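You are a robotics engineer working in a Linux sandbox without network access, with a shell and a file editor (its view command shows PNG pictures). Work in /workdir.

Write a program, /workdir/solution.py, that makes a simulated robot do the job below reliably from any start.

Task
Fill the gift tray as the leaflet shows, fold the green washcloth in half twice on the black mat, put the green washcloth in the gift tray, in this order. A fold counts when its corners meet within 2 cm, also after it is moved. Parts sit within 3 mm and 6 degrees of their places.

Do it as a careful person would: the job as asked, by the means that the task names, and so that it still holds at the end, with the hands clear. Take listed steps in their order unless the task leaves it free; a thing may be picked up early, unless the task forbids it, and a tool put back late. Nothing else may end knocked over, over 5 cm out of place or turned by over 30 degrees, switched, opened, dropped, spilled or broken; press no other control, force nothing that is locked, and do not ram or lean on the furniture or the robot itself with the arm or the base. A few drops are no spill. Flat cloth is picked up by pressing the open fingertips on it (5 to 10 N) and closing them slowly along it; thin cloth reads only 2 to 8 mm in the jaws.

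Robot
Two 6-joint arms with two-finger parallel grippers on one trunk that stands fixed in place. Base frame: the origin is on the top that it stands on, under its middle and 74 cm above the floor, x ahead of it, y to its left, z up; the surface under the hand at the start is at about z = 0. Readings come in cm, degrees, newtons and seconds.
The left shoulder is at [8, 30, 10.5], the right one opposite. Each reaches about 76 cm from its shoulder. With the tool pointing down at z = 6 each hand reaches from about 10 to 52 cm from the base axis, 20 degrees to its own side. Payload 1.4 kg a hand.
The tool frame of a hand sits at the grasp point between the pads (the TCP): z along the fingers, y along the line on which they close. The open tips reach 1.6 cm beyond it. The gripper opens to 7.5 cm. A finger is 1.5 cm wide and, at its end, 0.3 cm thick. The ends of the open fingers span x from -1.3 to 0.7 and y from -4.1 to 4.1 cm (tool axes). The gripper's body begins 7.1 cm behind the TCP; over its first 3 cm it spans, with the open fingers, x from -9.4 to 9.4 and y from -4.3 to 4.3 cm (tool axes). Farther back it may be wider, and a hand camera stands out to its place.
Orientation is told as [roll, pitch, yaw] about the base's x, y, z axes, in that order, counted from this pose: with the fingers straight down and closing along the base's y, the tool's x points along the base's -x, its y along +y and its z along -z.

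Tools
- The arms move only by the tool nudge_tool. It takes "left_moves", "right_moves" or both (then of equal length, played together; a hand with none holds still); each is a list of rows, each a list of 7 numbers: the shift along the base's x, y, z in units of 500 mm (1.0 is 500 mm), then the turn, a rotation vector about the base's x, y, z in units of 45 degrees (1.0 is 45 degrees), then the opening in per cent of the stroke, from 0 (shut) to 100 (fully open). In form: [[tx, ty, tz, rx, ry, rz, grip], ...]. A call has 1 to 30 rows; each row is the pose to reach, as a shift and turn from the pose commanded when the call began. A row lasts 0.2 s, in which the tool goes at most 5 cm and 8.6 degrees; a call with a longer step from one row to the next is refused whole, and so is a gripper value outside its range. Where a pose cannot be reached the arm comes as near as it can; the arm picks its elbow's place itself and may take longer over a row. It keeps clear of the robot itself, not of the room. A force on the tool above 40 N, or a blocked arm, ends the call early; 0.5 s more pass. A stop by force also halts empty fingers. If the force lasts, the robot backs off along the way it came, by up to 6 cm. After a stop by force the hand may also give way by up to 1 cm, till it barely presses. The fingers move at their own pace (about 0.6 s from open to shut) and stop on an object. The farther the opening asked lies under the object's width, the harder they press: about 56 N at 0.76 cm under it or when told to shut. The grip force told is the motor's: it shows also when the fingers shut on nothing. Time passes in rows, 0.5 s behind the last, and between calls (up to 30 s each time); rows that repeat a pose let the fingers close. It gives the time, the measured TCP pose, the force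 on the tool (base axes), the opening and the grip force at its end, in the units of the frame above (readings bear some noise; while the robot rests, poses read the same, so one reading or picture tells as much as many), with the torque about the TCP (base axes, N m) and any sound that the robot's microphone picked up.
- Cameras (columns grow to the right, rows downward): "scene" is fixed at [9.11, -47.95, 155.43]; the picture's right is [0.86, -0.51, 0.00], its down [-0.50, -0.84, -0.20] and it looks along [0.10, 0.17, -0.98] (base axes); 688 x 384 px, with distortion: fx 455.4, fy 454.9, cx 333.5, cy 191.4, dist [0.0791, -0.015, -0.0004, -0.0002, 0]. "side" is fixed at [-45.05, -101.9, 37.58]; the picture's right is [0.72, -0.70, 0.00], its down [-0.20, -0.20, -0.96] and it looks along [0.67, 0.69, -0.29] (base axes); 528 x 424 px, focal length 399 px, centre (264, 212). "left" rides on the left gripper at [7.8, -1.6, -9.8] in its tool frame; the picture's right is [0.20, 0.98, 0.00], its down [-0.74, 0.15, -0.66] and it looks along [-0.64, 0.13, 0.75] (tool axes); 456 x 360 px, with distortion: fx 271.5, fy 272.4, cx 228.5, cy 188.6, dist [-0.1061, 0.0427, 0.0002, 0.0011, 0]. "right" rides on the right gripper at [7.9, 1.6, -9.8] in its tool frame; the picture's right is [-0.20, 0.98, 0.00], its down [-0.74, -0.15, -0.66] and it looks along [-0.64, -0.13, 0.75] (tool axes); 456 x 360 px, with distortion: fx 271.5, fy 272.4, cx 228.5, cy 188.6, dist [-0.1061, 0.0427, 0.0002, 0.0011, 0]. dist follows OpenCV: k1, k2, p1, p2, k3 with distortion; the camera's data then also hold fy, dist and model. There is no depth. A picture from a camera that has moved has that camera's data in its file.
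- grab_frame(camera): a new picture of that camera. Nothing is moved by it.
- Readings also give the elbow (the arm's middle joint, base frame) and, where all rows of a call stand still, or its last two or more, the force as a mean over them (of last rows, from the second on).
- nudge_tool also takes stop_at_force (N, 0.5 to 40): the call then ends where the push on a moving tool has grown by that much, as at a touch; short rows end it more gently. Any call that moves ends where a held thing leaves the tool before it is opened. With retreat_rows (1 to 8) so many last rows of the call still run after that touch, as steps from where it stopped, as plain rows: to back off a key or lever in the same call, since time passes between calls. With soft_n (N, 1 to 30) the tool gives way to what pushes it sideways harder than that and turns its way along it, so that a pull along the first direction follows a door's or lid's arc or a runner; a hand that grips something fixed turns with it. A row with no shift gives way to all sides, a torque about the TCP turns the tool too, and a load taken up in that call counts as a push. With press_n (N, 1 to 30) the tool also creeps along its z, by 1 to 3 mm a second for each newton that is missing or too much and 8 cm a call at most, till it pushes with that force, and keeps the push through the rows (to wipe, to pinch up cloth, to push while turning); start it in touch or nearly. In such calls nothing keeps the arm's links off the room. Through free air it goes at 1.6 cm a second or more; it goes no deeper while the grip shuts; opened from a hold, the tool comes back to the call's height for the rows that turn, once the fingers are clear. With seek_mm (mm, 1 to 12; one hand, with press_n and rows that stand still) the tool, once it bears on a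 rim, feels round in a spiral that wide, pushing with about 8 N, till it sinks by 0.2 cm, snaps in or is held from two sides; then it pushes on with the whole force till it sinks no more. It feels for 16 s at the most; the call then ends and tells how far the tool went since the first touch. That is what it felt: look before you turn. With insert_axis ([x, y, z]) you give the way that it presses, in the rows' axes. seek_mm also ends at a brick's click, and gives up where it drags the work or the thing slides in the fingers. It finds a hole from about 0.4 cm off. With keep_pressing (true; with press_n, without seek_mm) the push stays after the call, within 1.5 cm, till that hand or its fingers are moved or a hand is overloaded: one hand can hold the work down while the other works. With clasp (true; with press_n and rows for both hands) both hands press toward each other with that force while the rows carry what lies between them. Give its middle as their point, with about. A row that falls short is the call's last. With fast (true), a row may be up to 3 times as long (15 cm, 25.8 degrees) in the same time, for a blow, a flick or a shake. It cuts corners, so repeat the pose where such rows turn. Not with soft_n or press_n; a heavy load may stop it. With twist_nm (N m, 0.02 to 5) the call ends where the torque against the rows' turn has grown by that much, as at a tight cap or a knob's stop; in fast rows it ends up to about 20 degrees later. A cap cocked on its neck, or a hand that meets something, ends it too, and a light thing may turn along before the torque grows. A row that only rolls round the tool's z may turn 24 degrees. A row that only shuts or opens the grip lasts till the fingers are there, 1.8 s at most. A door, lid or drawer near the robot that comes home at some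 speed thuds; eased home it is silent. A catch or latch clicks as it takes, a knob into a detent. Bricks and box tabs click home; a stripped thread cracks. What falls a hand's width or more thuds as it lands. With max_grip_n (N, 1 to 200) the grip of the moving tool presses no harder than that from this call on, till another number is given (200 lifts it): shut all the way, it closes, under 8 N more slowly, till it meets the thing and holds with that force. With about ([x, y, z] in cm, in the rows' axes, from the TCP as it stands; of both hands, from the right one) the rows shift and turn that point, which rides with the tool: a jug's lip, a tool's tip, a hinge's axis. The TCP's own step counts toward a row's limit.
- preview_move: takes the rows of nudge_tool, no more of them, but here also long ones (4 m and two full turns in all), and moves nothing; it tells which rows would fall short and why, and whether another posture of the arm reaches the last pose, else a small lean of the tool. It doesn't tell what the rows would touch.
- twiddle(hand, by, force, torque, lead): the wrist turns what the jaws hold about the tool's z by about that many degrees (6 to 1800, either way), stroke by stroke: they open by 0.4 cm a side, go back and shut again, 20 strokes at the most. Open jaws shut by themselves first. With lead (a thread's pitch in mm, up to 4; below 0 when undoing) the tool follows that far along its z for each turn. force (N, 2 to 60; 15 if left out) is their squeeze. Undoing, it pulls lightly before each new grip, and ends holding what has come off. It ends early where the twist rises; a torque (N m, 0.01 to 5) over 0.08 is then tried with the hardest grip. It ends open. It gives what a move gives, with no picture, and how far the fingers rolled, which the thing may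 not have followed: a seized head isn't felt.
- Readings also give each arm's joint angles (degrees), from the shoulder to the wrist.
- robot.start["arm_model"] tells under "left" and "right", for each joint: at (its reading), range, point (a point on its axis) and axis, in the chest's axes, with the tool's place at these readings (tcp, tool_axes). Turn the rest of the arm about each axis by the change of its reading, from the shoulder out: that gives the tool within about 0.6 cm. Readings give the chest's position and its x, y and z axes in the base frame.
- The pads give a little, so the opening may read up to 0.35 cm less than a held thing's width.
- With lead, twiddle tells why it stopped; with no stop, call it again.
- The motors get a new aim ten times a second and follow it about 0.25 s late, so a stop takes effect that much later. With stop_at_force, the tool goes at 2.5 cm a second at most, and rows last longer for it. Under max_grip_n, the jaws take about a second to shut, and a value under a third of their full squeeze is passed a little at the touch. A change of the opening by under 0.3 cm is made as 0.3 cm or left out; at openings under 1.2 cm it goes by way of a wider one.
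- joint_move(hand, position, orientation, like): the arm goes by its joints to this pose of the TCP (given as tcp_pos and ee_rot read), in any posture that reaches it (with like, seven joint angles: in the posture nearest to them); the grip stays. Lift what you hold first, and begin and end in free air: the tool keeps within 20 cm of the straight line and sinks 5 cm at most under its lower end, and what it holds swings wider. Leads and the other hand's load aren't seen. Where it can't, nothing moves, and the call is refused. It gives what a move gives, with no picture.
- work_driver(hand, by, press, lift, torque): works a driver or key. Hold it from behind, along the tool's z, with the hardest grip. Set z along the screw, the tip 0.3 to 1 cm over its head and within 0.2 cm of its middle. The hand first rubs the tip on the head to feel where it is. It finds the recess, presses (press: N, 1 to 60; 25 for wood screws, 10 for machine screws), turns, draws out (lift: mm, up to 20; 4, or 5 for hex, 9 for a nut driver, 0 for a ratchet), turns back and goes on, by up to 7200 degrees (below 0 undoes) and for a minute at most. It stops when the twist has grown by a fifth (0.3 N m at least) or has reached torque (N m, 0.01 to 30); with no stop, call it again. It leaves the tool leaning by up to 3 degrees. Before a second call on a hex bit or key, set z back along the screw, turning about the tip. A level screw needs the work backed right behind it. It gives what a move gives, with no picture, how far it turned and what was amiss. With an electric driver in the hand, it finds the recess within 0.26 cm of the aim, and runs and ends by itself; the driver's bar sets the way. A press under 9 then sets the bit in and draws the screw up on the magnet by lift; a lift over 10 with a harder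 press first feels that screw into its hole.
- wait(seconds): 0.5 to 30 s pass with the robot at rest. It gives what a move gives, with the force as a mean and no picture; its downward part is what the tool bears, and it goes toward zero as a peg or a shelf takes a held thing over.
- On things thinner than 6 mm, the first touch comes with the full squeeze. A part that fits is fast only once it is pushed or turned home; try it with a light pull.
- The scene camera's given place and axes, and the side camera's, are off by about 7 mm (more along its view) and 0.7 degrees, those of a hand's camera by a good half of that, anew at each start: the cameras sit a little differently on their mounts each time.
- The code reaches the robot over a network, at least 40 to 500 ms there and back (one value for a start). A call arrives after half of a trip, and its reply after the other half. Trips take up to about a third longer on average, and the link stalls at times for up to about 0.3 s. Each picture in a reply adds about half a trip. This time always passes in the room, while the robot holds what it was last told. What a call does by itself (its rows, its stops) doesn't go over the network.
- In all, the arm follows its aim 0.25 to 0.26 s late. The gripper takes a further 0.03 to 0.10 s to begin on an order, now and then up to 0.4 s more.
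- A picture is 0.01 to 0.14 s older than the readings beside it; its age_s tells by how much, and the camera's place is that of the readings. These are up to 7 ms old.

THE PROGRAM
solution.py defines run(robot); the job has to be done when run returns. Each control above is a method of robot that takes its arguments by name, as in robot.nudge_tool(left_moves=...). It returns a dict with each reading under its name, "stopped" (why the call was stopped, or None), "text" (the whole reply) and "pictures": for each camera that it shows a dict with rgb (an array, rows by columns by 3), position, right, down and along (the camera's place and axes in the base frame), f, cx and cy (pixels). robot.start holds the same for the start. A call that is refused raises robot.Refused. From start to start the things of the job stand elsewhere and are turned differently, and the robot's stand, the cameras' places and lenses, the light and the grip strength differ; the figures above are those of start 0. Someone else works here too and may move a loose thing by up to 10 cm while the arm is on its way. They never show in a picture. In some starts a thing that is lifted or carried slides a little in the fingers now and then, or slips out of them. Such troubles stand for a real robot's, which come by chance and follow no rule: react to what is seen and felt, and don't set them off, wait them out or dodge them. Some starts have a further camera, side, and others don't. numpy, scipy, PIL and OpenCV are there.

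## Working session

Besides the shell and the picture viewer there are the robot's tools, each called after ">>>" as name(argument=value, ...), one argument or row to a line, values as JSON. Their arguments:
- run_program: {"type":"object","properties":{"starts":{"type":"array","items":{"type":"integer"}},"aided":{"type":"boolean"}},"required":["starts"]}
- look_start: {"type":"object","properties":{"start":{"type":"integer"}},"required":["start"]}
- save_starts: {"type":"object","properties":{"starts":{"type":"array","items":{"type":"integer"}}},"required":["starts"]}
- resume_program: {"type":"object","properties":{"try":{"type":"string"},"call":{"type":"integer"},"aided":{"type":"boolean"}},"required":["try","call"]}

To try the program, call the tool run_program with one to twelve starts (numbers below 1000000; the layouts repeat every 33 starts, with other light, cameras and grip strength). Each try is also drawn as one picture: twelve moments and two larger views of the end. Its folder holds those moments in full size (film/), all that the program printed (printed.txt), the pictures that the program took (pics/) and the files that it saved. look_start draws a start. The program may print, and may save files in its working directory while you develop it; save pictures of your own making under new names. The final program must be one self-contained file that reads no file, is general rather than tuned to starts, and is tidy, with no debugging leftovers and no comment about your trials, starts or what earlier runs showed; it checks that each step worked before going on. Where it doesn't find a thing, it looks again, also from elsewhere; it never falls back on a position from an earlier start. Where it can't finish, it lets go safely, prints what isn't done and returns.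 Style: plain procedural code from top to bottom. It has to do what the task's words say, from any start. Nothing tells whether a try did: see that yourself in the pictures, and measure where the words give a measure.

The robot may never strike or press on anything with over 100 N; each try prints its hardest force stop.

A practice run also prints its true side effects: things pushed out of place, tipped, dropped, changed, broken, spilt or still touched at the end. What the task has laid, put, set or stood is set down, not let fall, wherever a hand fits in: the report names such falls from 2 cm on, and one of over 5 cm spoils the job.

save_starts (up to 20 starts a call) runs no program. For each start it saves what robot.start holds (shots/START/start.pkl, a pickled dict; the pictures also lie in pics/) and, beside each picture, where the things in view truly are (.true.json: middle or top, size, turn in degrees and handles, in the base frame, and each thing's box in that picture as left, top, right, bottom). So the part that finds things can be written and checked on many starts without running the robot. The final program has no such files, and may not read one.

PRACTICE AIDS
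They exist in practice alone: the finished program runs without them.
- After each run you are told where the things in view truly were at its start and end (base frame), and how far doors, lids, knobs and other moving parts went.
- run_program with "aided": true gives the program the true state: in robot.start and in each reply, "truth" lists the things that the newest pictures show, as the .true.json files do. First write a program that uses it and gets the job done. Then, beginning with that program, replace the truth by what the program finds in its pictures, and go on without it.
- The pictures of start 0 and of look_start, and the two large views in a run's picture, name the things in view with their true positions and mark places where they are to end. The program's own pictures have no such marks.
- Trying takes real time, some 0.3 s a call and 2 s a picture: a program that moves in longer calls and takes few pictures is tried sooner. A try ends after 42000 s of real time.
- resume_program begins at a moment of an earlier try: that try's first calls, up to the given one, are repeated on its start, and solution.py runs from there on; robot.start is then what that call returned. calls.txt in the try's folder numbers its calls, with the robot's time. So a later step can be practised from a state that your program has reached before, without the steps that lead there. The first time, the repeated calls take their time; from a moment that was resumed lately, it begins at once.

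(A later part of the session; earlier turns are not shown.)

```bash
cd /workdir; wc -l src/*.py; cat src/f_parts.py
```

```text
   280 src/a_core.py
   342 src/b_fit.py
   223 src/c_motion.py
   333 src/d_find.py
    46 src/dev.py
    62 src/dev0.py
   129 src/e_survey.py
    36 src/exp.py
   350 src/f_parts.py
   429 src/g_cloth.py
    33 src/w_run.py
    30 src/x1.py
    59 src/x10.py
     9 src/x11.py
    16 src/x12.py
    49 src/x2.py
    73 src/x3.py
    71 src/x4.py
    80 src/x5.py
    12 src/x6.py
    25 src/x7.py
    24 src/x8.py
     0 src/x9.py
    23 src/xlib.py
  2734 total
# ---------------------------------------------------------------- glasses and candles

def moved(part, pose):
    return changed(part, foot=apply(pose, part.foot), axis=pose[:3, :3] @ part.axis)


def backed_off(poses, distance=4.5):
    return shifted(poses, -distance * poses[..., :3, 2])


def opening_for(part):
    radius, height = SIZES[part.kind]
    return max(2 * radius, height * part.fallen) + 1.5


def room_at(poses, part, skip=()):
    """The clearance of the hand on its way in to each of these poses; none if out of reach."""
    ways = np.array([backed_off(poses, distance) for distance in (0, 2, 4.5)])
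    skip = (part, *skip, 'tray') if in_tray(part.foot) and not part.fallen else (part, *skip)
    room = clearance('right', ways.reshape(-1, 4, 4), opening_for(part), skip).reshape(3, -1)
    return np.where(reachable('right', ways).all(0), room.min(0), -np.inf)


def cross_grasp(part, yaws=0.0, leans=RIGHTING_LEANS[0]):
    """Grips across a fallen part's top end; the usual one lets the hand stand it up."""
    point = part.foot + (GRIP_HEIGHT[part.kind] - 0.6) * part.axis + 0.3 * UP
    return tool_pose(point, yaw_of(-part.axis) + yaws, leans)


def grasps_of(part, turn):
    """Poses in which to grip the part, and how awkward each is."""
    yaws = np.array([0, 180]) if part.fallen else np.arange(-100, 101, 5)
    yaws, leans = map(np.ravel, np.meshgrid(yaws, np.arange(-11, 50 if part.fallen else 54, 4)))
    costs = ((leans - 5) / 12) ** 2
    if not part.fallen:
        point = part.foot + UP * GRIP_HEIGHT[part.kind]
        poses = tool_pose(point, heading('right', point) + yaws, leans)
        return poses, costs + ((yaws - turn) / 50) ** 2
    by_ends = tool_pose(middle_of(part), yaw_of(part.axis) + 90 + yaws, leans)
    poses = [[cross_grasp(part)], cross_grasp(part, yaws, leans), backed_off(by_ends, TIP + 0.5)]
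    return np.concatenate(poses), np.r_[0, costs + 8, costs + 8]


def best_grasp(part, skip=(), turn=0):
    """The best pose to grip the part, and its cost, which is infinite if there is no room."""
    poses, costs = grasps_of(part, turn)
    room = room_at(poses, part, skip)
    costs = costs + 5 * np.maximum(1.6 - room, 0) + TIGHT * (room < 0.5) * (1.5 - room.clip(-1))
    costs[room < -0.6] = np.inf
    return poses[costs.argmin()], costs.min()


def by_its_ends(held):
    return abs(held.axis[1]) > 0.7


def holds(held):
    radius, height = SIZES[held.kind]
    return abs(finger_gap('right') - (height if by_its_ends(held) else 2 * radius)) < 0.7


def close_in(part, turn):
    """Brings the open hand up to a standing part; returns the part, the grasp and its goal."""
    for _ in range(4):
        grasp, cost = best_grasp(part, turn=turn)
        if cost == np.inf:
            break
        planned, least_room = part.foot, min(room_at(grasp[None], part)[0] - 0.3, 0.2)
        travel({'right': backed_off(grasp)}, opening_for(part))
        view = look('right')
        register(view)
        seen = fit_part(view, part, resting_ways(0.5 + part.blur))
        notice(view)
        if part.fallen:
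            break
        if seen is None:
            forget(part)
            break
        part = seen
        remember(part)
        grasp = shifted(grasp, part.foot - planned)
        log('close_in', part.kind, planned, part.foot - planned, '%.2f' % part.share)
        if norm(part.foot - planned) < 1.8 and room_at(grasp[None], part)[0] > least_room:
            return part, grasp, aim(view, grasp)
    return None


def close_in_on_fallen(part, turn):
    """As close_in, for a fallen part, which is measured with a slanting look at one of its ends."""
    turns, leans = map(np.ravel, np.meshgrid(np.arange(-180, 180, 15), [8, 14, 20]))
    yaws = yaw_of(part.axis) + turns
    poses = tool_pose(middle_of(part) + 13 * UP - 12.5 * along_yaw(yaws), yaws, leans)
    poses = eased('right', poses @ translation(-state.mount['right'][:3, 3]))
    sight = np.linspace((poses @ state.mount['right'])[:, :3, 3], middle_of(part), 15)
    costs = (abs(np.sin(np.radians(turns - turn / 3))) + abs(leans - 14) / 30
             + 10 * ~reachable('right', poses)
             + norm(turn_between(poses, tool_pose(UP, yaws, leans))) / 10
             + 2 * np.maximum(1.5 - clearance('right', poses, OPEN), 0)
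             + np.maximum(3 - to_things(sight, [part]).min(0), 0))
    view = look_from('right', poses[costs.argmin()])
    notice(view)
    if not part.fallen:
        return None
    seen = fit_part(view, part, resting_ways(0.5 + part.blur, True))
    log('inspected', seen and (middle_of(seen) - middle_of(part), seen.axis, seen.share))
    forget(part)
    if seen is None:
        return None
    told = with_true_top(view, seen)
    part = changed(told or seen, top_known=told is not None)
    remember(part)
    grasp, cost = best_grasp(part)
    if cost == np.inf:
        return None
    travel({'right': backed_off(grasp)}, opening_for(part))
    return part, grasp, grasp


def take(part, turn):
    """Grips the part; returns it in the tool's frame, or None if that came to nothing."""
    found = close_in_on_fallen(part, turn) if part.fallen else close_in(part, turn)
    if found is None:
        return None
    part, grasp, goal = found
    follow({'right': [backed_off(goal, 3.6), backed_off(goal, 3.6), goal]}, step=1.2)
    settle({'right': goal}, 0.25)
    grip(['right'], [0.0] * 3, max_grip_n=30)
    forget(part)
    held = moved(part, np.linalg.inv(grasp @ np.linalg.inv(goal) @ hand_pose('right')))
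    held.axis = unit(held.axis * ([0, 1, 0] if by_its_ends(held) else [1, 0, 1]))
    held.foot[1] -= middle_of(held)[1]
    if not holds(held):
        let_go_of(part)
        return None
    return held if held.fallen else see_held(held)[1]


def let_go_of(part):
    grip(['right'], [opening_for(part)] * 2)
    follow({'right': eased('right', [backed_off(hand_pose('right'))])}, step=1.5)


def holding_poses(held, foot, yaws):
    """Poses of the hand, facing these ways, in which the held part is upright on this spot."""
    facing = tool_pose(np.zeros(3), yaws)[..., :3, :3]
    slant = unit(np.cross(held.axis, DOWN)) * np.arccos(np.clip(-held.axis[2], -1, 1))
    turns = facing @ Rotation.from_rotvec(slant).as_matrix()
    return make_pose(foot - turns @ held.foot, turns)


def load_of(held):
    return np.column_stack([part_hull(held), np.zeros(24)])


def see_held(held):
    """Measures the held part and the tray in one picture; returns the view and the part anew."""
    view = look('right')
    tool = tool_in(view)
    for shift, turn in ((0.2, 0.02), (0.6, 0.1)):
        ways = np.diag([shift, 0.03, shift, 0.01, turn, 0])[:5] @ np.kron(np.eye(2), tool[:3, :3].T)
        seen = fit_part(view, moved(held, tool), ways)
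        log('  held', seen and (moved(seen, np.linalg.inv(tool)).foot, moved(seen, np.linalg.inv(tool)).axis * 57.3, round(float(seen.share), 2)))
        if seen is not None:
            held = moved(seen, np.linalg.inv(tool))
            break
    view = without(view, [moved(held, tool)])
    register(view)
    return view, held


def bring(held, spot, height, yaw):
    """Brings the held part upright over this spot of the tray; returns it and its height there."""
    above = holding_poses(held, on_tray(spot) + UP * (height + 1.5), yaw)
    travel({'right': above}, load=load_of(held))
    for count in range(5):
        if not holds(held):
            return None
        view, held = see_held(held)
        over, part = on_tray(spot) + UP * height, moved(held, tool_in(view))
        miss = part.foot - over
        log('bring', held.kind, 'miss', miss, 'axis', part.axis[:2] * 57.3, 'reg %.2f %d' % (view.fit.share, view.fit.count))
        if count == 4 or count and norm(miss[:2]) < 0.12 and norm(part.axis[:2]) < 0.04:
            return held, height + miss[2]
        follow({'right': [aim(view, holding_poses(held, over, yaw))]}, step=1.0)


def lower(depth, **options):
    """Lowers the held part till it bears on something; returns how much of the depth is left."""
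    before = hand_pose('right')[2, 3]
    press_down(['right'], 5, int(6 + 3.2 * depth), **options)
    return depth - (before - hand_pose('right')[2, 3])


def shows_at(part, spot, sunk):
    """Looks whether the part stands upright on this spot of the tray."""
    for turn in (None, 0, 30):
        if turn is not None:
            travel({'right': eased('right', [vantage(part.foot, turn)])[0]}, OPEN)
        view = look('right')
        register(view)
        part.foot = on_tray(spot)
        seen = fit_part(view, part, resting_ways(0.2), sunk)
        log('placed', part.kind, seen and (seen.foot - part.foot, seen.axis[:2] * 57.3, round(float(seen.share), 2)))
        if seen is not None and (abs(seen.foot - part.foot) < [1.2, 1.2, 0.7]).all():
            return True
    return False


def set_down(held, spot, sunk, yaw):
    """Stands the held part on this spot of the tray, so far below a rim; returns it if it is there.

    A glass hardly shows against the wood, so it also counts if it was felt to sink home.
    """
    for attempt in range(4):
        brought = bring(held, spot, sunk + 0.5, yaw)
        if brought is None:
            break
        held, depth = brought
        left = lower(depth)
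        log('lowered', held.kind, 'depth %.2f left %.2f' % (depth, left))
        if left > 0.6 and attempt:
            left = lower(left, seek_mm=4)
            log('sought', 'left %.2f' % left)
        doubt_tray(0.15)
        if left < 0.6 or not sunk:
            break
    else:
        park(held)
        return None
    felt_home, part = holds(held) and held.kind == 'glass', upright(held.kind, on_tray(spot), 0.0)
    if holds(held) and ((FINGER_ENDS - held.foot) @ held.axis).min() < sunk + 0.3:
        follow({'right': [shifted(hand_pose('right'), 0.4 * UP)]})
        log('eased off')
    over_spot = norm((hand_pose('right')[:3, 3] - part.foot)[:2]) < 4
    let_go_of(held)
    if over_spot:
        remember(part)
        if shows_at(part, spot, sunk) or felt_home:
            return part
        forget(part)
    return None


def park(held):
    """Stands the held part in the tray's bay, where there is most room for the hand."""
    options, turns = [], np.arange(-40, 41, 10)
    for spot in BAY_CENTRE + grid_of([-6, 0, 6], [-3, 4]).reshape(-1, 3):
        yaws = heading('right', on_tray(spot)) + turns
        spare = min([2] + [norm(part.foot - on_tray(spot)) - 5.5 for part in state.parts])
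        room = np.minimum(room_at(holding_poses(held, on_tray(spot), yaws), held, ('tray',)), spare)
        costs = norm(spot - BAY_CENTRE) / 20 + abs(turns) / 200 - room
        options.append((costs.min(), spot, yaws[costs.argmin()]))
    _, spot, yaw = min(options, key=lambda option: option[0])
    set_down(held, spot, 0.0, yaw)


def lay_aside(held):
    """Sets a part that had fallen over down on a free spot of the table.

    It is stood up if the grip allows that; else it is laid so that the next grip does.
    """
    here, options = hand_pose('right'), []
    stands = held.top_known and held.axis[0] > 0.6 and held.axis[2] < -0.6
    yaws = np.arange(-100, 101, 20)
    lean = RIGHTING_LEANS[1] if stands else np.degrees(np.arcsin(-here[2, 0]))
    for spot in on_tray(nearby(np.array([0, -30, 0]), 25, 11)):
        if beside_tray(spot, -19, -39) and spot[0] > TABLE_BACK + 8:
            poses = tool_pose(np.zeros(3), heading('right', spot) + yaws, lean)
            hull = apply(poses, part_hull(held))
            poses = shifted(poses, spot - hull.mean(1) * FLAT - hull.min(1) * UP)
            room = clearance('right', poses, 0, load=load_of(held)) - 1
            room = np.minimum(room, room_at(poses, held))
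            if not stands:
                next_grasps = np.array([cross_grasp(moved(held, pose)) for pose in poses])
                room = np.minimum(room, room_at(next_grasps, held))
            costs = norm(spot - here[:3, 3]) / 30 + abs(yaws) / 200 - np.minimum(room, 3.5)
            options.append((costs.min(), poses[costs.argmin()]))
    goal = min(options, key=lambda option: option[0])[1]
    log('lay_aside', held.kind, 'ends' if by_its_ends(held) else 'across', stands, goal[:3, 3], min(option[0] for option in options))
    follow({'right': eased('right', [shifted(here, 6 * UP)])}, step=2)
    travel({'right': shifted(goal, 4 * UP)}, load=load_of(held))
    if holds(held):
        follow({'right': [shifted(goal, 1.5 * UP)]}, step=1.2)
        settle({'right': shifted(goal, 1.5 * UP)}, 0.4)
        lower(2.0)
        log('laid aside')
        part = moved(held, hand_pose('right'))
        remember(upright(held.kind, part.foot * FLAT, SURE) if stands else changed(part, blur=SURE))
    let_go_of(held)


def next_to_move(kind):
    """The part of this kind that is easiest to take, or else one that is in its way."""
    parts = loose_parts(kind)
    costs = [best_grasp(part)[1] for part in parts]
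    if min(costs) >= TIGHT:
        others = [part for part in state.parts if part.loose and part.blur < SURE]
        for count in range(1, 4):
            for group in combinations(others, count):
                near = [part for part in parts
                        if all(0 < apart(part, other) < 18 for other in group)]
                if any(best_grasp(part, group)[1] < TIGHT for part in near):
                    blocker = min(group, key=lambda part: best_grasp(part)[1])
                    if best_grasp(blocker)[1] < TIGHT:
                        return blocker
    if min(costs) == np.inf:
        raise GiveUp(f'there is no room to take the {kind}')
    parked = np.array([in_tray(part.foot) for part in parts])
    return parts[np.argmin(costs - TIGHT / 2 * parked)]


def seat(kind, recess):
    """Puts a part of this kind into the recess, or into the glass that stands there."""
    spot = RECESSES[recess] * FLAT + UP * SEAT_HEIGHT[kind]
    rim = TRAY_SIZE[2] if kind == 'glass' else SEAT_HEIGHT['glass'] + SIZES['glass'][1]
    wanted = [kind] * (len(RECESSES) - recess if kind == 'glass' else 1)
    near, turns = None, [0, 0, 40, -40, 80, -80]
    for _ in range(16):
        search(wanted, near)
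        if not loose_parts(kind):
            break
        part = next_to_move(kind)
        near, held = part.foot * FLAT, take(part, turns[0])
        log('took', part.kind, held is not None)
        if held is None:
            turns = turns[1:] + turns[:1]
            continue
        yaws = tray_yaw() + np.array([0, 10, -10, 20, -20])
        room = room_at(holding_poses(held, on_tray(spot), yaws), held, ('tray',))
        if held.fallen:
            lay_aside(held)
        elif held.kind != kind or held.axis[2] > -np.cos(np.radians(19)) or room.max() < 0.1:
            park(held)
        else:
            seated = set_down(held, spot, rim - spot[2], yaws[np.minimum(room, 0.4).argmax()])
            if seated is not None:
                seated.loose, state.seated[recess] = False, seated
                return
        near = hand_pose('right')[:3, 3] * FLAT
    raise GiveUp(f'the {kind} is not in its place')


def fill_tray():
    order = study_tray()
    search(['glass'] * len(RECESSES) + order)
    for kinds in (['glass'] * len(RECESSES), order):
        for recess, kind in enumerate(kinds):
            seat(kind, recess)
```

View /workdir/runs/030_start408/film.png

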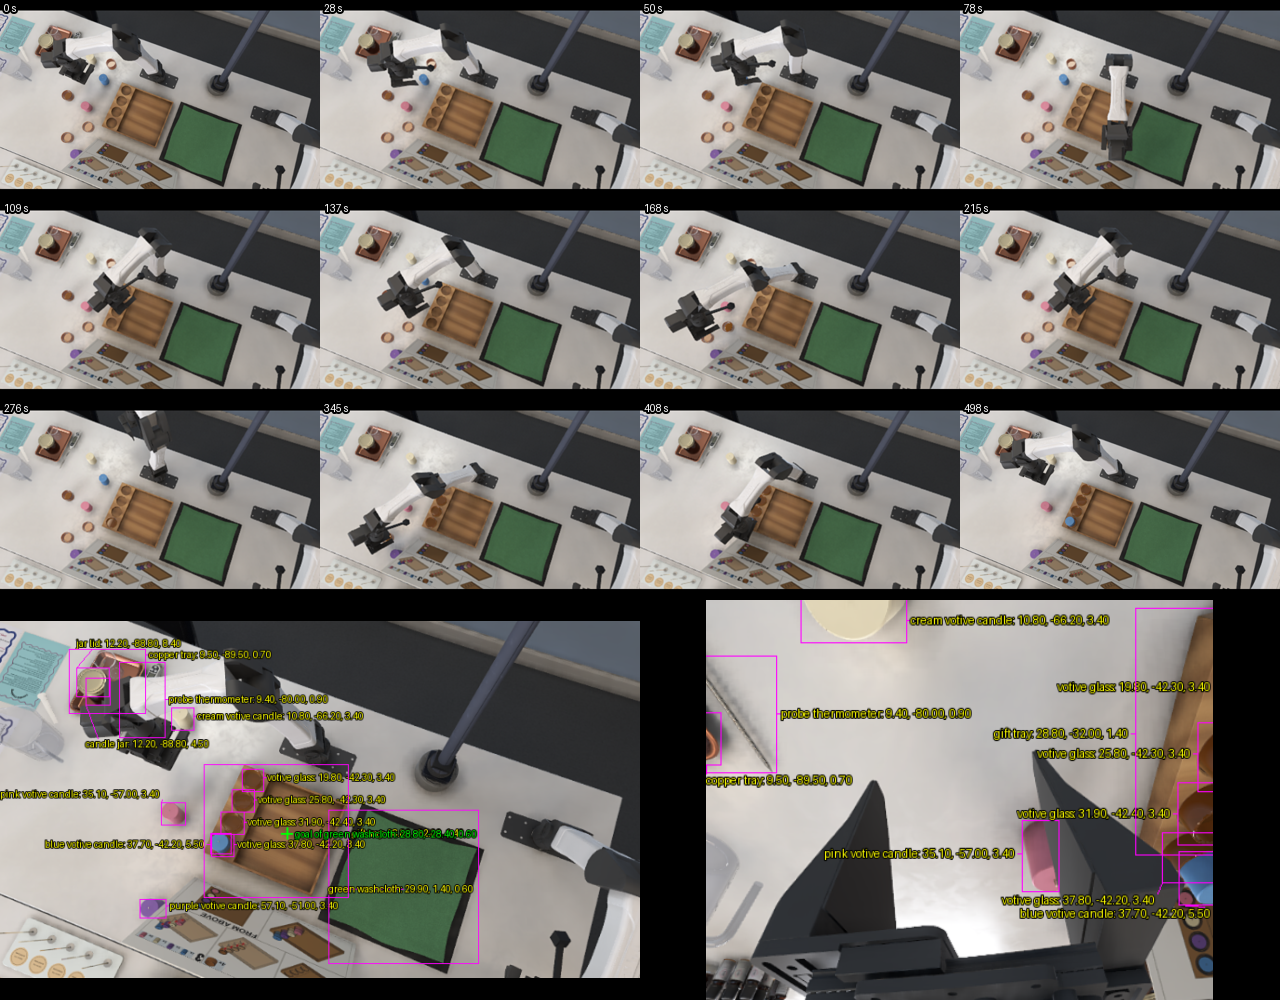

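```bash
cd /workdir; cut -c1-170 runs/030_start408/calls.txt | sed -n 150,345p; ls runs/030_start408/pics | wc -l
```

```text
150 250.5 s nudge_tool
151 250.5 s grab_frame
152 255.8 s nudge_tool
153 255.9 s grab_frame
154 257.1 s nudge_tool
155 257.2 s grab_frame
156 258.2 s nudge_tool
157 258.2 s grab_frame
158 261.4 s nudge_tool
159 262.6 s nudge_tool
160 263.7 s nudge_tool
161 263.8 s grab_frame
162 266.1 s nudge_tool
163 266.1 s grab_frame
164 268.7 s nudge_tool
165 268.7 s grab_frame
166 271.9 s nudge_tool
167 271.9 s grab_frame
168 274.1 s nudge_tool
169 274.2 s grab_frame
170 276.4 s nudge_tool
171 276.4 s grab_frame
172 278.7 s nudge_tool
173 278.8 s grab_frame
174 280.6 s nudge_tool
175 280.7 s grab_frame
176 283.6 s nudge_tool
177 283.6 s grab_frame
178 288.6 s nudge_tool
179 288.6 s grab_frame
180 293.5 s nudge_tool
181 293.5 s grab_frame
182 296.8 s nudge_tool
183 297.6 s nudge_tool
184 298.4 s nudge_tool
185 299.1 s nudge_tool
186 300.9 s nudge_tool
187 300.9 s grab_frame
188 304.6 s nudge_tool
189 304.6 s grab_frame
190 305.8 s nudge_tool
191 305.8 s grab_frame
192 306.9 s nudge_tool
193 306.9 s grab_frame
194 308.0 s nudge_tool
195 308.1 s grab_frame
196 309.0 s nudge_tool
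197 309.0 s grab_frame
198 312.2 s nudge_tool
199 313.3 s nudge_tool
200 314.6 s nudge_tool
201 314.6 s grab_frame
202 320.1 s nudge_tool
203 320.1 s grab_frame
204 322.7 s nudge_tool
205 323.5 s nudge_tool
206 325.4 s nudge_tool
207 325.5 s grab_frame
208 330.1 s nudge_tool
209 330.2 s grab_frame
210 331.4 s nudge_tool
211 331.4 s grab_frame
212 334.4 s nudge_tool
213 335.1 s nudge_tool
214 336.3 s nudge_tool
215 337.4 s nudge_tool
216 337.5 s grab_frame
217 342.4 s nudge_tool
218 342.5 s grab_frame
219 345.3 s nudge_tool
220 346.1 s nudge_tool
221 346.8 s nudge_tool
222 347.6 s nudge_tool
223 349.6 s nudge_tool
224 349.6 s grab_frame
225 354.6 s nudge_tool
226 354.6 s grab_frame
227 355.8 s nudge_tool
228 355.8 s grab_frame
229 356.9 s nudge_tool
230 357.0 s grab_frame
231 359.3 s nudge_tool
232 360.5 s nudge_tool
233 361.7 s nudge_tool
234 361.7 s grab_frame
235 365.0 s nudge_tool
236 365.0 s grab_frame
237 367.2 s nudge_tool
238 368.0 s nudge_tool
239 369.9 s nudge_tool
240 370.0 s grab_frame
241 373.5 s nudge_tool
242 373.5 s grab_frame
243 374.7 s nudge_tool
244 374.7 s grab_frame
245 375.8 s nudge_tool
246 375.8 s grab_frame
247 376.8 s nudge_tool
248 376.8 s grab_frame
249 377.8 s nudge_tool
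250 377.8 s grab_frame
251 380.8 s nudge_tool
252 382.2 s nudge_tool
253 382.3 s grab_frame
254 383.2 s nudge_tool
255 383.3 s grab_frame
256 386.2 s nudge_tool
257 387.4 s nudge_tool
258 388.5 s nudge_tool
259 388.6 s grab_frame
260 393.3 s nudge_tool
261 393.3 s grab_frame
262 395.8 s nudge_tool
263 397.8 s nudge_tool
264 397.9 s grab_frame
265 402.1 s nudge_tool
266 402.1 s grab_frame
267 403.3 s nudge_tool
268 403.3 s grab_frame
269 404.4 s nudge_tool
270 404.4 s grab_frame
271 408.5 s nudge_tool
272 409.6 s nudge_tool
273 410.8 s nudge_tool
274 410.9 s grab_frame
275 413.5 s nudge_tool
276 413.6 s grab_frame
277 416.2 s nudge_tool
278 416.4 s grab_frame
279 419.0 s nudge_tool
280 419.0 s grab_frame
281 421.1 s nudge_tool
282 421.1 s grab_frame
283 423.5 s nudge_tool
284 423.5 s grab_frame
285 425.4 s nudge_tool
286 425.5 s grab_frame
287 427.4 s nudge_tool
288 427.4 s grab_frame
289 429.5 s nudge_tool
290 429.5 s grab_frame
291 434.5 s nudge_tool
292 434.5 s grab_frame
293 437.5 s nudge_tool
294 437.6 s grab_frame
295 439.7 s nudge_tool
296 439.8 s grab_frame
297 441.9 s nudge_tool
298 442.0 s grab_frame
299 444.7 s nudge_tool
300 444.7 s grab_frame
301 446.6 s nudge_tool
302 446.7 s grab_frame
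303 451.5 s nudge_tool
304 451.6 s grab_frame
305 453.8 s nudge_tool
306 453.8 s grab_frame
307 456.1 s nudge_tool
308 456.2 s grab_frame
309 458.5 s nudge_tool
310 458.5 s grab_frame
311 460.8 s nudge_tool
312 460.9 s grab_frame
313 463.0 s nudge_tool
314 463.0 s grab_frame
315 465.4 s nudge_tool
316 465.4 s grab_frame
317 467.8 s nudge_tool
318 467.8 s grab_frame
319 469.8 s nudge_tool
320 469.8 s grab_frame
321 471.8 s nudge_tool
322 471.9 s grab_frame
323 474.0 s nudge_tool
324 474.0 s grab_frame
325 476.1 s nudge_tool
326 476.1 s grab_frame
327 478.1 s nudge_tool
328 478.2 s grab_frame
329 480.2 s nudge_tool
330 480.2 s grab_frame
331 484.8 s nudge_tool
332 484.9 s grab_frame
333 487.0 s nudge_tool
334 487.0 s grab_frame
335 489.4 s nudge_tool
336 489.4 s grab_frame
337 491.5 s nudge_tool
338 491.5 s grab_frame
339 493.8 s nudge_tool
340 493.9 s grab_frame
341 495.0 s nudge_tool
342 498.2 s nudge_tool
320
```

```bash
cd /workdir; cat src/d_find.py src/e_survey.py
```

```text
# ---------------------------------------------------------------- finding things

def paint(view, name):
    """How much each pixel has the colour of this thing, from 0 to 1."""
    middle, spread, palest, deepest, darkest = COLOURS[name]
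    hue, saturation, value = np.moveaxis(view.hsv, -1, 0)
    margins = [(spread - abs((hue - middle + 180) % 360 - 180)) / 4, (value - darkest) / 0.06,
               2.5 * (saturation / palest - 1), (deepest - saturation) / 0.06]
    return np.clip(np.min(margins, 0) + 0.5, 0, 1).astype(np.float32)


def grid_of(ahead, left):
    return np.stack(np.meshgrid(ahead, left, 0.0, indexing='ij'), -1)[:, :, 0]


def table_grid(step):
    return grid_of(np.arange(TABLE_BACK, 80, step), np.arange(-100, 90, step))


def find_patch(views, name, size):
    """Where a rectangle of this colour and size most likely lies: x, y and turn."""
    grid, steps = table_grid(0.5) + UP * size[2], np.arange(-25, 25.1, 0.5)
    seen = np.max([sample(paint(view, name) * (1 - view.hidden), pixels_of(view, grid))
                   for view in views], 0)
    best_score, best = 0.0, None
    for turn in np.radians(np.arange(-20, 21, 4)):
        offsets = apply(flat_pose([0, 0, -turn]), grid_of(steps, steps))
        beyond = (abs(offsets) - size / 2)[..., :2].max(-1)
        inside, around = beyond < 0, (beyond > 0) & (beyond < 3)
        score = cv2.filter2D(seen, -1, inside / inside.sum() - 0.5 * around / around.sum(),
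                             borderType=cv2.BORDER_CONSTANT) - 0.1 * abs(turn)
        if score.max() > best_score:
            best_score, best = score.max(), np.r_[grid.reshape(-1, 3)[score.argmax(), :2], turn]
    return best if best_score > 0.3 else None


def box_corners(pose, size):
    signs = np.array([[x, y, z] for x in (-1, 1) for y in (-1, 1) for z in (-1, 1)])
    return apply(pose, signs * np.asarray(size) / 2)


def covered_by(view, points, margin=0):
    mask = np.zeros_like(view.hidden)
    seen = apply(np.linalg.inv(view.pose), points)
    if (seen[:, 2] > 1).any():
        cover(mask, view, np.maximum(seen, [-np.inf, -np.inf, 1]), margin)
    return mask


def silhouette(kind, foot, axis, eye, count, sunk=0.0, whole_rim=False):
    """Points round a part's outline as seen from the eye, with the outline's direction and
    the direction out of it. Feet may be given for many places at once."""
    radius, height = SIZES[kind]
    along = ((eye - foot) @ axis)[..., None]
    radial = eye - foot - along * axis
    towards = unit(radial + 1e-6)
    sideways = np.cross(axis, towards)
    graze = np.arccos(np.minimum(radius / norm(radial)[..., None], 0.999))
    shares = np.linspace(-1, 1, 2 * count + 1)[1::2]
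    pieces, wall = [], (height - sunk) * (0.35 if kind == 'glass' and abs(axis[2]) > 0.1 else 1.0)
    for level, end, facing in ((sunk, -1, along < 0), (height, 1, along > height)):
        angles = np.where(facing, np.pi + shares * (np.pi - graze), shares * graze)
        pieces.append((angles, np.full(count, level), np.full(count, end)))
    if whole_rim:
        pieces.append((shares * graze, np.full(count, height), np.full(count, 1e-3)))
    rungs = sunk + wall * (shares[::2] + 1) / 2
    pieces += [(side * graze + 0 * rungs, rungs, 0 * rungs) for side in (1, -1)]
    angles, levels, ends = (np.concatenate(column, -1)[..., None] for column in zip(*pieces))
    outward = np.cos(angles) * towards[..., None, :] + np.sin(angles) * sideways[..., None, :]
    radii = radius - ROUNDING * (kind == 'glass') * (ends > 0)
    return (foot[..., None, :] + radii * outward + levels * axis,
            np.where(ends == 0, axis, np.cross(axis, outward)), outward + ends * axis)


def part_hull(part, spare=0.0):
    radius, height = SIZES[part.kind]
    first = unit(np.cross(part.axis, [0.3, 0.9, 0.1]))
    angles = np.linspace(0, 2 * np.pi, 12, endpoint=False)[:, None]
    ring = np.cos(angles) * first + np.sin(angles) * np.cross(part.axis, first)
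    ring = ring * (1.02 * radius + spare)
    return np.vstack([part.foot + ring + level * part.axis for level in (-spare, height + spare)])


def without(view, parts):
    """The view with these parts counted as hiding what lies behind them."""
    masks = [view.hidden] + [covered_by(view, part_hull(part, 0.1), 2) for part in parts]
    return changed(view, hidden=np.max(masks, 0))


def evidence_of(view, kind):
    """The picture as two layers: this kind's colour, and where that colour says anything."""
    own = paint(view, kind)
    tray = covered_by(view, box_corners(*obstacles()['tray']), 2)
    unclear = view.hidden | tray * (paint(view, 'wood') > 0.2)
    if state.leaflet is not None:
        sheet = apply(state.leaflet, (CORNER_SIGNS + [1, 0, 0]) * LEAFLET_SIZE / 2)
        unclear = unclear | covered_by(view, sheet)
    others = np.max([paint(view, other) for other in SIZES if other not in (kind, 'cream')], 0)
    clear = (1 - unclear) * (1 - others * (1 - own))
    return np.dstack([own * clear, clear]).astype(np.float32)


def likeness(view, evidence, kind, feet, axis):
    """How well a part at each of these places explains the picture, and how much of it shows."""
    rim = silhouette(kind, feet, axis, view.pose[:3, 3], 8)[0]
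    middle = feet[:, None] + axis * SIZES[kind][1] / 2
    rings = (middle + scale * (rim - middle) for scale in (0.4, 0.85, 1.2, 1.5))
    core, inner, close, outer = (sample(evidence, pixels_of(view, ring)).mean(1) for ring in rings)
    (inside, shown), (outside, shown_outside) = (core + 2 * inner).T / 3, (close + outer).T / 2
    return inside / (shown + 0.1) - outside / (shown_outside + 0.05), shown


def nearby(foot, reach, count=9):
    steps = np.linspace(-reach, reach, count)
    return foot + np.stack(np.meshgrid(steps, steps, 0.0), -1).reshape(-1, 3)


def blur_of(view, foot):
    """How far off a place on the table may be that is read from this view."""
    offset = view.pose[:3, 3] - foot
    return 0.1 + 0.012 * (offset ** 2).sum(-1) / np.maximum(offset[..., 2] - 3, 1)


def upright(kind, foot, blur):
    return SimpleNamespace(kind=kind, foot=foot, axis=UP, blur=blur, share=0.0,
                           loose=True, fallen=False)


def lying(view, kind, middle, axis):
    """A fallen part; until its ends are told apart, its top is taken to face the arm."""
    part = upright(kind, middle - axis * SIZES[kind][1] / 2, blur_of(view, middle))
    return top_toward(changed(part, axis=axis, fallen=True), state.base['right'] - middle)


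def middle_of(part):
    return part.foot + part.axis * SIZES[part.kind][1] / 2


def apart(first, second):
    return norm((middle_of(first) - middle_of(second))[:2])


def same_place(part, others):
    return [other for other in others if apart(part, other) < 3.8]


def top_toward(part, direction):
    """A fallen part, with that end taken for its top which points this way."""
    if not part.fallen or part.axis @ direction > 0:
        return part
    return changed(part, foot=2 * middle_of(part) - part.foot, axis=-part.axis)


def resting_ways(doubt, fallen=False):
    if fallen:
        return np.diag([doubt, doubt, 0.3, 0, 0, 0.15 * doubt])[[0, 1, 2, 5]]
    return np.diag([doubt, doubt, 0.3, 0.015, 0.015, 0])[:5]


def standing_parts(view, evidence, kind):
    """The upright parts of this kind on the table; only those with a part's outline are sure."""
    feet = table_grid(1.0).reshape(-1, 3)
    feet = feet[(norm((feet - state.base['right'])[:, :2]) < REACH)
                & (to_box(feet, *obstacles()['tray']) > 1.5)]
    middles = feet + UP * SIZES[kind][1] / 2
    feet = feet[sample(evidence, pixels_of(view, middles[:, None]))[:, 0, 0] > 0.1]
    scores = likeness(view, evidence, kind, feet, UP)[0] if len(feet) else np.zeros(0)
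    found = []
    while scores.max(initial=0) > 0.4:
        close = nearby(feet[scores.argmax()], 1.0)
        fine, shown = likeness(view, evidence, kind, close, UP)
        best = fine > fine.max() - 0.02
        foot = close[best].mean(0)
        blur = blur_of(view, foot) * (0.9 / max(min(shown[best].mean(), fine.max(), 0.9), 0.1)) ** 2
        if fine.max() > 0.65 and shown[best].mean() > 0.55 and blur < 2.5:
            part = upright(kind, foot, blur)
            seen = fit_part(view, part, resting_ways(0.3 + blur / 2)) if blur < SURE else None
            found.append(changed(part, share=seen.share) if seen
                         else changed(part, blur=max(blur, SURE)))
        scores[norm(feet - foot) < 4.5] = 0
    return found


def fallen_parts(view, evidence, kind, standing):
    """The parts of this kind that plainly lie on their side, on the table or in the tray's bay."""
    radius, height = SIZES[kind]
    spots = table_grid(1.0).reshape(-1, 3)
    in_bay = to_box(spots, *bay_box()) < -1.5
    middles = spots + UP * (radius + BAY_CENTRE[2] * in_bay[:, None])
    likely = ((sample(evidence, pixels_of(view, middles[:, None]))[:, 0, 0] > 0.5)
              & (in_bay | (to_box(spots, *obstacles()['tray']) > 1.5))
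              & (blur_of(view, spots) < 0.75))
    for part in standing:
        likely &= (part.share < 0.85) | (norm(spots - part.foot) > 3.8)
    middles, axes = middles[likely], along_yaw(np.arange(0, 180, 15))
    scores = np.array([likeness(view, evidence, kind, middles - axis * height / 2, axis)[0]
                       for axis in axes if len(middles)])
    found = []
    while scores.max(initial=0) > 0.55:
        close = norm(middles - middles[scores.max(0).argmax()]) < 4.5
        guesses = [lying(view, kind, middles[row.argmax()], axis)
                   for axis, row in zip(axes, scores * close) if row.max() > scores.max() - 0.12]
        fits = [fit_part(view, guess, resting_ways(0.7, True)) for guess in guesses]
        fits = [part for part in fits if part and part.share > 0.7
                and np.min(likeness(view, evidence, kind, part.foot[None], part.axis)) > 0.7]
        found += sorted(fits, key=lambda part: part.share)[-1:]
        scores[:, close] = 0
    return found


def parts_in(view, evidence, kind):
    """The parts of this kind, each standing or lying as its outline fits better."""
    standing = standing_parts(view, evidence, kind)
    fallen = [part for part in fallen_parts(view, evidence, kind, standing)
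              if all(part.share > other.share + 0.1 for other in same_place(part, standing))]
    return fallen + [part for part in standing if not same_place(part, fallen)]


def forget(part):
    state.parts = [other for other in state.parts if other is not part]


def remember(part):
    """Lists the part in place of whatever was thought to be there."""
    for other in same_place(part, state.parts):
        if other.loose:
            forget(other)
    state.parts.append(part)


def notice(view):
    """Brings the list of loose parts up to date with this picture."""
    for kind in SIZES:
        evidence = evidence_of(view, kind)
        for part in [part for part in state.parts if part.kind == kind and part.loose]:
            if blur_of(view, part.foot) < 1.5:
                scores, shown = likeness(view, evidence, kind, nearby(part.foot, 2.0), part.axis)
                if scores.max() < 0.3 and np.median(shown) > 0.7:
                    forget(part)
        for new in parts_in(view, evidence, kind):
            same = same_place(new, state.parts)
            if not same:
                state.parts.append(new)
            elif same[0].kind == kind and same[0].loose and (
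                    new.blur < same[0].blur or apart(same[0], new) > 3 * new.blur
                    or new.blur < SURE and new.fallen != same[0].fallen):
                vars(same[0]).update(vars(top_toward(new, same[0].axis) if same[0].fallen else new))


def notice_in_bay(view, kind):
    """Looks for a part on the bay's floor by its outline, as a glass has the wood's colour."""
    feet = on_tray(BAY_CENTRE + nearby(np.zeros(3), 6, 3))
    fits = [fit_part(view, upright(kind, foot, 0.3), resting_ways(2.0)) for foot in feet]
    evidence = evidence_of(view, kind)
    for part in sorted(filter(None, fits), key=lambda part: part.share):
        coloured = likeness(view, evidence, kind, part.foot[None], UP)[0][0] > 0.5
        on_floor = to_box(part.foot, *bay_box()) < -1.5 and abs(part.foot[2] - BAY_CENTRE[2]) < 0.8
        if on_floor and (coloured or kind == 'glass'):
            remember(part)


def with_true_top(view, part):
    """A fallen part with its ends told apart, if the picture allows that.

    A foot is plain, while a top shows a wick or a glinting inner wall.
    """
    to_eye = unit(view.pose[:3, 3] - middle_of(part))
    part, (reach, plainness) = top_toward(part, to_eye), PLAIN_FOOT[part.kind]
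    offsets = np.linspace(-reach, reach, 41)
    line = part.foot + (SIZES[part.kind][1] + np.linspace(0.05, 0.4, 8))[:, None] * part.axis
    strip = line + offsets[:, None, None] * unit(np.cross(part.axis, to_eye))
    pixels = pixels_of(view, strip)
    screened = to_things(np.linspace(view.pose[:3, 3], strip[::10, 0], 40)).min() < 0.3
    if part.axis @ to_eye < 0.45 or screened or not in_sight(view, pixels).all():
        return None
    colours = sample(cv2.GaussianBlur(view.rgb, (0, 0), 0.7), pixels).mean(1)
    uneven = np.ptp(colours - np.vander(offsets, 2) @ np.polyfit(offsets, colours, 1), axis=0).max()
    log('uneven', part.kind, '%.3f of %.2f' % (uneven / colours.mean(), plainness), 'facing %.2f' % (part.axis @ to_eye))
    return part if uneven > plainness * colours.mean() else top_toward(part, -part.axis)


def colourful(view):
    """The picture as brightness, redness and yellowness, with shadows played down."""
    red, green, blue = np.moveaxis(view.rgb, -1, 0)
    grey = (red + green + blue) / 3
    gain = 150 / (cv2.GaussianBlur(grey, (0, 0), 1) + 20)
    return np.dstack([0.3 * grey, gain * (red - green), gain * (green - blue)])


def fit_part(view, part, ways, sunk=0.0):
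    """The part as its outline in this picture shows it, or None if the outline is not there.

    Each of the ways is a shift and a turn about its top by which the part may well be off.
    """
    into_camera = np.linalg.inv(view.pose)
    height = SIZES[part.kind][1]

    def place(values):
        axis = small_pose(values @ ways)[:3, :3] @ part.axis
        return part.foot + height * (part.axis - axis) + values @ ways[:, :3], axis

    def outline_with(tints):
        def outline_for(values):
            rows = silhouette(part.kind, *place(values), view.pose[:3, 3], 30, sunk,
                              part.kind == 'glass' and not part.fallen)
            return placed(into_camera, np.stack([*rows, np.broadcast_to(tints, rows[0].shape)], 1))
        return outline_for

    image = colourful(view)
    soft = cv2.GaussianBlur(image, (0, 0), 1.2)
    plain, zero = outline_with(BRIGHTER), np.zeros(len(ways))
    draws = np.random.default_rng(0).normal(size=(3000, len(ways)))
    values = zero
    for spread in (1.2, 0.3):
        pixels, across = in_picture(view, plain(values))
        effect = np.stack([project(view, plain(values + step)[:, 0]) - pixels
                           for step in 0.01 * np.eye(len(ways))], -1)
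        tried = pixels + np.moveaxis(effect @ draws.T * spread / 0.01, -1, 0)
        steps = sample(soft, tried + 1.5 * across) - sample(soft, tried - 1.5 * across)
        counts = in_sight(view, tried) & ((steps[..., 1] < 0) | (part.kind != 'glass'))
        scores = (np.minimum(norm(steps) / 15, 1) * counts).sum(1)
        options = values + spread * draws
        values = options[(scores - (options ** 2).sum(1)).argmax()]
    pixels, across = in_picture(view, plain(values))
    tints = unit(sample(soft, pixels + 2.5 * across) - sample(soft, pixels - 2.5 * across))
    fit = fit_outline(view, outline_with(tints), zero, np.eye(len(ways)), (2.5, 2, 2),
                      image=image, start=values)
    if fit.count < 30 or fit.share < 0.6:
        return None
    foot, axis = place(fit.values)
    return changed(part, foot=foot, axis=axis, share=fit.share)


# ---------------------------------------------------------------- looking round

def in_tray(point):
    return bool(to_box(point, *obstacles()['tray']) < 0.5)


def tray_yaw():
    return np.degrees(known('tray')[2])


def look_from(hand, pose):
    """Takes the open hand to this pose, or near it, and returns its picture."""
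    travel({hand: eased(hand, [pose])[0]}, OPEN)
    view = look(hand)
    view.registered = register(view)
    return view


def find_tray_and_mat():
    views = [make_view(camera, picture) for camera, picture in state.reading['pictures'].items()]
    for view in views:
        if view.camera in SIDE:
            register_fingers(view)
    views = [view for view in views if view.camera == 'scene']
    for yaw in (45, -30, 0, None):
        places = find_patch(views, 'wood', TRAY_SIZE), find_patch(views, 'cloth', CLOTH_SIZE)
        if all(place is not None for place in places):
            state.estimate[SLOT['tray']], state.estimate[SLOT['mat']] = places
            register(views[0])
            return
        if yaw is None:
            raise GiveUp('the tray or the washcloth is not to be seen')
        travel({hand: tool_pose(state.base[hand] + 22 * along_yaw(yaw * side) + 6 * UP,
                                yaw * side, 15) for hand, side in SIDE.items()})
        views = [look('scene')] + [look(hand) for hand in SIDE] + views[1:]


def read_leaflet(view):
    """Finds the leaflet by its drawing of the tray from above; returns the candles, far to near."""
    sheet = small_pose([0, 0, 0, 0, -LEAFLET_SLOPE, 0])
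    ring = np.array([[x, y, 0] for x in (-1, 0, 1) for y in (-1, 0, 1) if x or y])
    marks = np.vstack([RECESSES * FLAT, ring * [10, 8, 0] + [0, 4, 0], ring * [14.2, 16.2, 0]])
    marks = apply(sheet, DRAWING_CENTRE + DRAWING_SCALE * marks)
    wood, *colours = (cv2.GaussianBlur(paint(view, name), (0, 0), 2) * (1 - view.hidden)
                      for name in ('wood',) + CANDLES)
    places = on_tray(nearby(np.array([35.0, 0, 0]), 25, 141))
    best_score, sure = 1.0, False
    for turn in known('tray')[2] + np.radians(np.arange(-10, 11, 5)):
        pixels = pixels_of(view, places[:, None] + apply(flat_pose([0, 0, turn]), marks))
        discs, brown = sample(np.dstack(colours), pixels[:, :4]), sample(wood, pixels[:, 4:])
        for ranks in permutations(range(4)):
            matches = discs[:, range(4), ranks]
            scores = brown[:, :8].mean(1) - brown[:, 8:].mean(1) + matches.mean(1)
            best = scores.argmax()
            if scores[best] > best_score:
                best_score, sure = scores[best], np.sort(matches[best])[1] > 0.3
                order, place = [CANDLES[rank] for rank in ranks], np.r_[places[best, :2], turn]
    if not sure:
        return None
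    drawing, into_camera = sheet @ translation(DRAWING_CENTRE), np.linalg.inv(view.pose)
    outline = placed(drawing, box_edge(DRAWING_SCALE * TRAY_SIZE * FLAT, UP, LESS_BROWN))
    fit = fit_outline(view, lambda values: placed(into_camera @ flat_pose(values), outline),
                      place, np.diag(np.square(PLACE_DOUBT)), (8, 5, 3, 2))
    state.leaflet = flat_pose(fit.values) @ sheet
    return order


def study_tray():
    """Calibrates the right hand over the tray and reads the leaflet behind it."""
    order = None
    looks = [([-4, -3, 13], 35, 5), ([-3, -7, 14], -5, 18), ([0, -3, 12], -45, 8),
             ([2, -7, 15], 5, 22), ([-6, -9, 13], -10, 15), ([3, -3, 13], -20, 25)]
    for count, (place, yaw, lean) in enumerate(looks):
        view = look_from('right', tool_pose(on_tray(place), tray_yaw() + yaw, lean))
        if view.registered:
            order = order or read_leaflet(view)
        if order and count >= 2:
            return order
    raise GiveUp('the leaflet cannot be read')


def vantage(spot, turn=0.0):
    """A pose from which the right hand's camera sees this spot well; a near one, from the side."""
    yaw = heading('right', spot)
    distance = norm((spot - state.base['right'])[:2])
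    place = state.base['right'] * FLAT + np.clip(distance - 4, 19, 53) * along_yaw(yaw)
    return tool_pose(place + 13 * UP, yaw + turn + np.interp(distance, [13, 16], [70, 0]),
                     np.interp(distance, [15, 25, 45, 60], [-12, 0, 5, 25]))


def beside_tray(spot, left=-9, right=-44):
    return spot[0] > TABLE_BACK and right < from_tray(spot)[1] < left


def ring_spots(first):
    """Spots on rings round the right arm, from this angle on."""
    rings = [radius * along_yaw(np.arange(first, 131, min(24, 800 / radius))[::way])
             for radius, way in ((34, -1), (17, 1), (50, -1), (62, 1))]
    return np.vstack(rings) + state.base['right'] * FLAT


def loose_parts(kind):
    return [part for part in state.parts if part.kind == kind and part.loose and part.blur < SURE]


def search(kinds, near=None):
    """Looks round till parts of all these kinds have been seen from close by."""
    spots = [spot for spot in ring_spots(-130) if beside_tray(spot)]
    spots += [spot for spot in ring_spots(-121) if beside_tray(spot, 15)]
    if near is not None:
        spots = [near, on_tray(BAY_CENTRE)] + sorted(spots, key=lambda spot: norm(spot - near))
    visited = []
    while True:
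        missing = [kind for kind in kinds if len(loose_parts(kind)) < kinds.count(kind)]
        hints = [part.foot for part in state.parts if part.kind in missing and part.blur >= SURE
                 and beside_tray(part.foot, 15)
                 and all(norm(part.foot - spot) > 3 for spot in visited)]
        if not missing or not spots:
            return not missing
        visited.append(hints[0] if hints else spots.pop(0))
        poses = eased('right', [vantage(visited[-1], turn) for turn in (0, 25, -25)])
        free = clearance('right', poses, OPEN) > 1.0
        if free.any():
            view = look_from('right', poses[free.argmax()])
            notice(view)
            if near is not None and in_tray(visited[-1]) and not loose_parts(missing[0]):
                notice_in_bay(view, missing[0])
```

```bash
cd /workdir; ls runs/030_start408/pics | head -20; ls runs/030_start408/pics | grep png | tr '\n' ' '; cat mont.py; cat off.py; cat t71.py; cat runs/030_start408/pics/$(ls runs/030_start408/pics | grep json | tail -1)
```

```text
000_left.json
000_left.png
000_right.json
000_right.png
000_scene.json
000_scene.png
000_side.json
000_side.png
002_right.json
002_right.png
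005_right.json
005_right.png
007_right.json
007_right.png
010_right.json
010_right.png
012_right.json
012_right.png
014_right.json
014_right.png
000_left.png 000_right.png 000_scene.png 000_side.png 002_right.png 005_right.png 007_right.png 010_right.png 012_right.png 014_right.png 017_right.png 019_right.png 022_right.png 024_right.png 027_right.png 029_right.png 032_right.png 034_right.png 037_right.png 040_right.png 042_right.png 045_right.png 047_right.png 050_right.png 052_right.png 055_right.png 057_right.png 059_right.png 062_right.png 064_right.png 067_right.png 069_right.png 072_right.png 074_right.png 076_right.png 079_right.png 081_right.png 083_right.png 086_right.png 088_right.png 091_right.png 093_right.png 095_right.png 098_right.png 101_right.png 103_right.png 105_right.png 108_right.png 110_right.png 112_right.png 114_right.png 117_right.png 119_right.png 122_right.png 124_right.png 126_right.png 129_right.png 131_right.png 133_right.png 136_right.png 138_right.png 140_right.png 142_right.png 145_right.png 147_right.png 149_right.png 151_right.png 153_right.png 156_right.png 158_right.png 160_right.png 162_right.png 165_right.png 167_right.png 169_right.png 171_right.png 173_right.png 176_right.png 179_right.png 181_right.png 183_right.png 185_right.png 190_right.png 192_right.png 194_right.png 196_right.png 198_right.png 201_right.png 203_right.png 205_right.png 207_right.png 209_right.png 212_right.png 218_right.png 220_right.png 222_right.png 224_right.png 226_right.png 229_right.png 233_right.png 235_right.png 240_right.png 242_right.png 244_right.png 249_right.png 251_right.png 258_right.png 260_right.png 262_right.png 264_right.png 268_right.png 271_right.png 275_right.png 277_right.png 279_right.png 281_right.png 283_right.png 285_right.png 288_right.png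 290_right.png 295_right.png 297_right.png 300_right.png 302_right.png 304_right.png 306_right.png 311_right.png 313_right.png 315_right.png 317_right.png 319_right.png 321_right.png 323_right.png 325_right.png 327_right.png 330_right.png 332_right.png 334_right.png 336_right.png 338_right.png 340_right.png 342_right.png 344_right.png 346_right.png 349_right.png 351_right.png 353_right.png 355_right.png 357_right.png 359_right.png 361_right.png 363_right.png 365_right.png 367_right.png 369_right.png 372_right.png 374_right.png 376_right.png 378_right.png 380_right.png import cv2,numpy as np,pickle
def montage(ims,cols,out=None):
    h=max(i.shape[0] for i in ims); w=max(i.shape[1] for i in ims)
    rows=(len(ims)+cols-1)//cols
    M=np.zeros((rows*h,cols*w,3),np.uint8)
    for k,i in enumerate(ims):
        M[k//cols*h:k//cols*h+i.shape[0],k%cols*w:k%cols*w+i.shape[1]]=i
    if out: cv2.imwrite(out,M)
    return M
def lab(im,t):
    im=im.copy(); cv2.putText(im,str(t),(5,20),0,0.7,(0,255,255),2); return im
def start(s): return pickle.load(open(f'/workdir/shots/{s}/start.pkl','rb'))
# offline helpers: loads the sources into one namespace
import glob,pickle,sys,time
from mont import montage,lab,start
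for f in sorted(glob.glob('/workdir/src/[a-z]_*.py')): exec(compile(open(f).read(),f,'exec'))
np.set_printoptions(precision=2,suppress=True,linewidth=200)
def fake(st): start_up(SimpleNamespace(start=st))
def draw(view,outl=(),scale=1,hid=True):
    im=np.clip(view.rgb[...,::-1],0,255).astype(np.uint8).copy()
    if hid:
        c,_=cv2.findContours(view.hidden,cv2.RETR_LIST,cv2.CHAIN_APPROX_NONE); cv2.drawContours(im,c,-1,(255,0,255),1)
    im=cv2.resize(im,None,fx=scale,fy=scale,interpolation=cv2.INTER_CUBIC)
    for P in outl:
        for a in (pixels_of(view,P)+.5)*scale-.5:
            if abs(a).max()<5000: cv2.circle(im,(int(a[0]*16),int(a[1]*16)),14,(0,255,255),-1,cv2.LINE_AA,4)
    return im
def fixtures(view):
    T,M=flat_pose(known('tray')),flat_pose(known('mat'))
    return [placed(T,tray_outline(apply(np.linalg.inv(T),view.pose[:3,3])))[:,0],placed(M,box_edge(MAT_SIZE,apply(np.linalg.inv(M),view.pose[:3,3]),BRIGHTER))[:,0]]
# replay a logged run through a source folder; prints/saves the commands it issues
import sys,glob,pickle,re,numpy as np,time
def play(folder,run):
    src=''.join(open(f).read() for f in sorted(glob.glob(folder+'/[a-w]_*.py')))
    src='\n'.join(l for l in src.split('\n') if not re.match(r' *log\(',l))
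    ns={}; exec(compile(src,folder,'exec'),ns)
    L=pickle.load(open(run+'/log.pkl','rb')); out=[]
    class End(Exception): pass
    class R:
        class Refused(Exception): pass
        start=L[0]['start']; i=1
        def take(s,kind):
            while s.i<len(L) and (L[s.i]['kind']!=kind or L[s.i].get('who','').startswith('dev_look')): s.i+=1
            if s.i>=len(L): raise End
            s.i+=1; return L[s.i-1]
        def grab_frame(s,camera):
            e=s.take('pic'); out.append((e['n'],camera)); return {'pictures':{camera:e['pic']}}
        def nudge_tool(s,**k):
            if s.i<len(L) and L[s.i]['kind']=='pic' and not L[s.i]['who'].startswith('dev_look'): out.append((-1,k)); return ns['state'].reading
            e=s.take('move'); out.append((e['n'],k)); return e['r']
    try: ns['run'](R())
    except End: pass
    return out
for run in sys.argv[2:]:
    t=time.time(); a,b=play(sys.argv[1],'runs/'+run),play('src','runs/'+run); worst=0; at=None
    for (n,x),(m,y) in zip(a,b):
        if isinstance(x,str) or isinstance(y,str): d=0 if x==y else 9
        else: d=max([9*(set(x)!=set(y))]+[(abs(np.array(x[k])-y[k]).max() if np.shape(x[k])==np.shape(y[k]) else 9) for k in x if k in y])
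        if d>worst: worst,at=d,n
        if d>=9: break
    print(run,len(a),len(b),'worst',worst,at,'%.0fs'%(time.time()-t))
{"position": [42.08, -50.11, 17.8], "right": [0.6166, 0.781, 0.0995], "down": [0.2619, -0.3227, 0.9096], "along": [0.7425, -0.5348, -0.4034], "f": 271.5, "cx": 228.5, "cy": 188.6, "fy": 272.4, "dist": [-0.1061, 0.0427, 0.0002, 0.0011, 0], "model": "radial", "age_s": 0.023}
```

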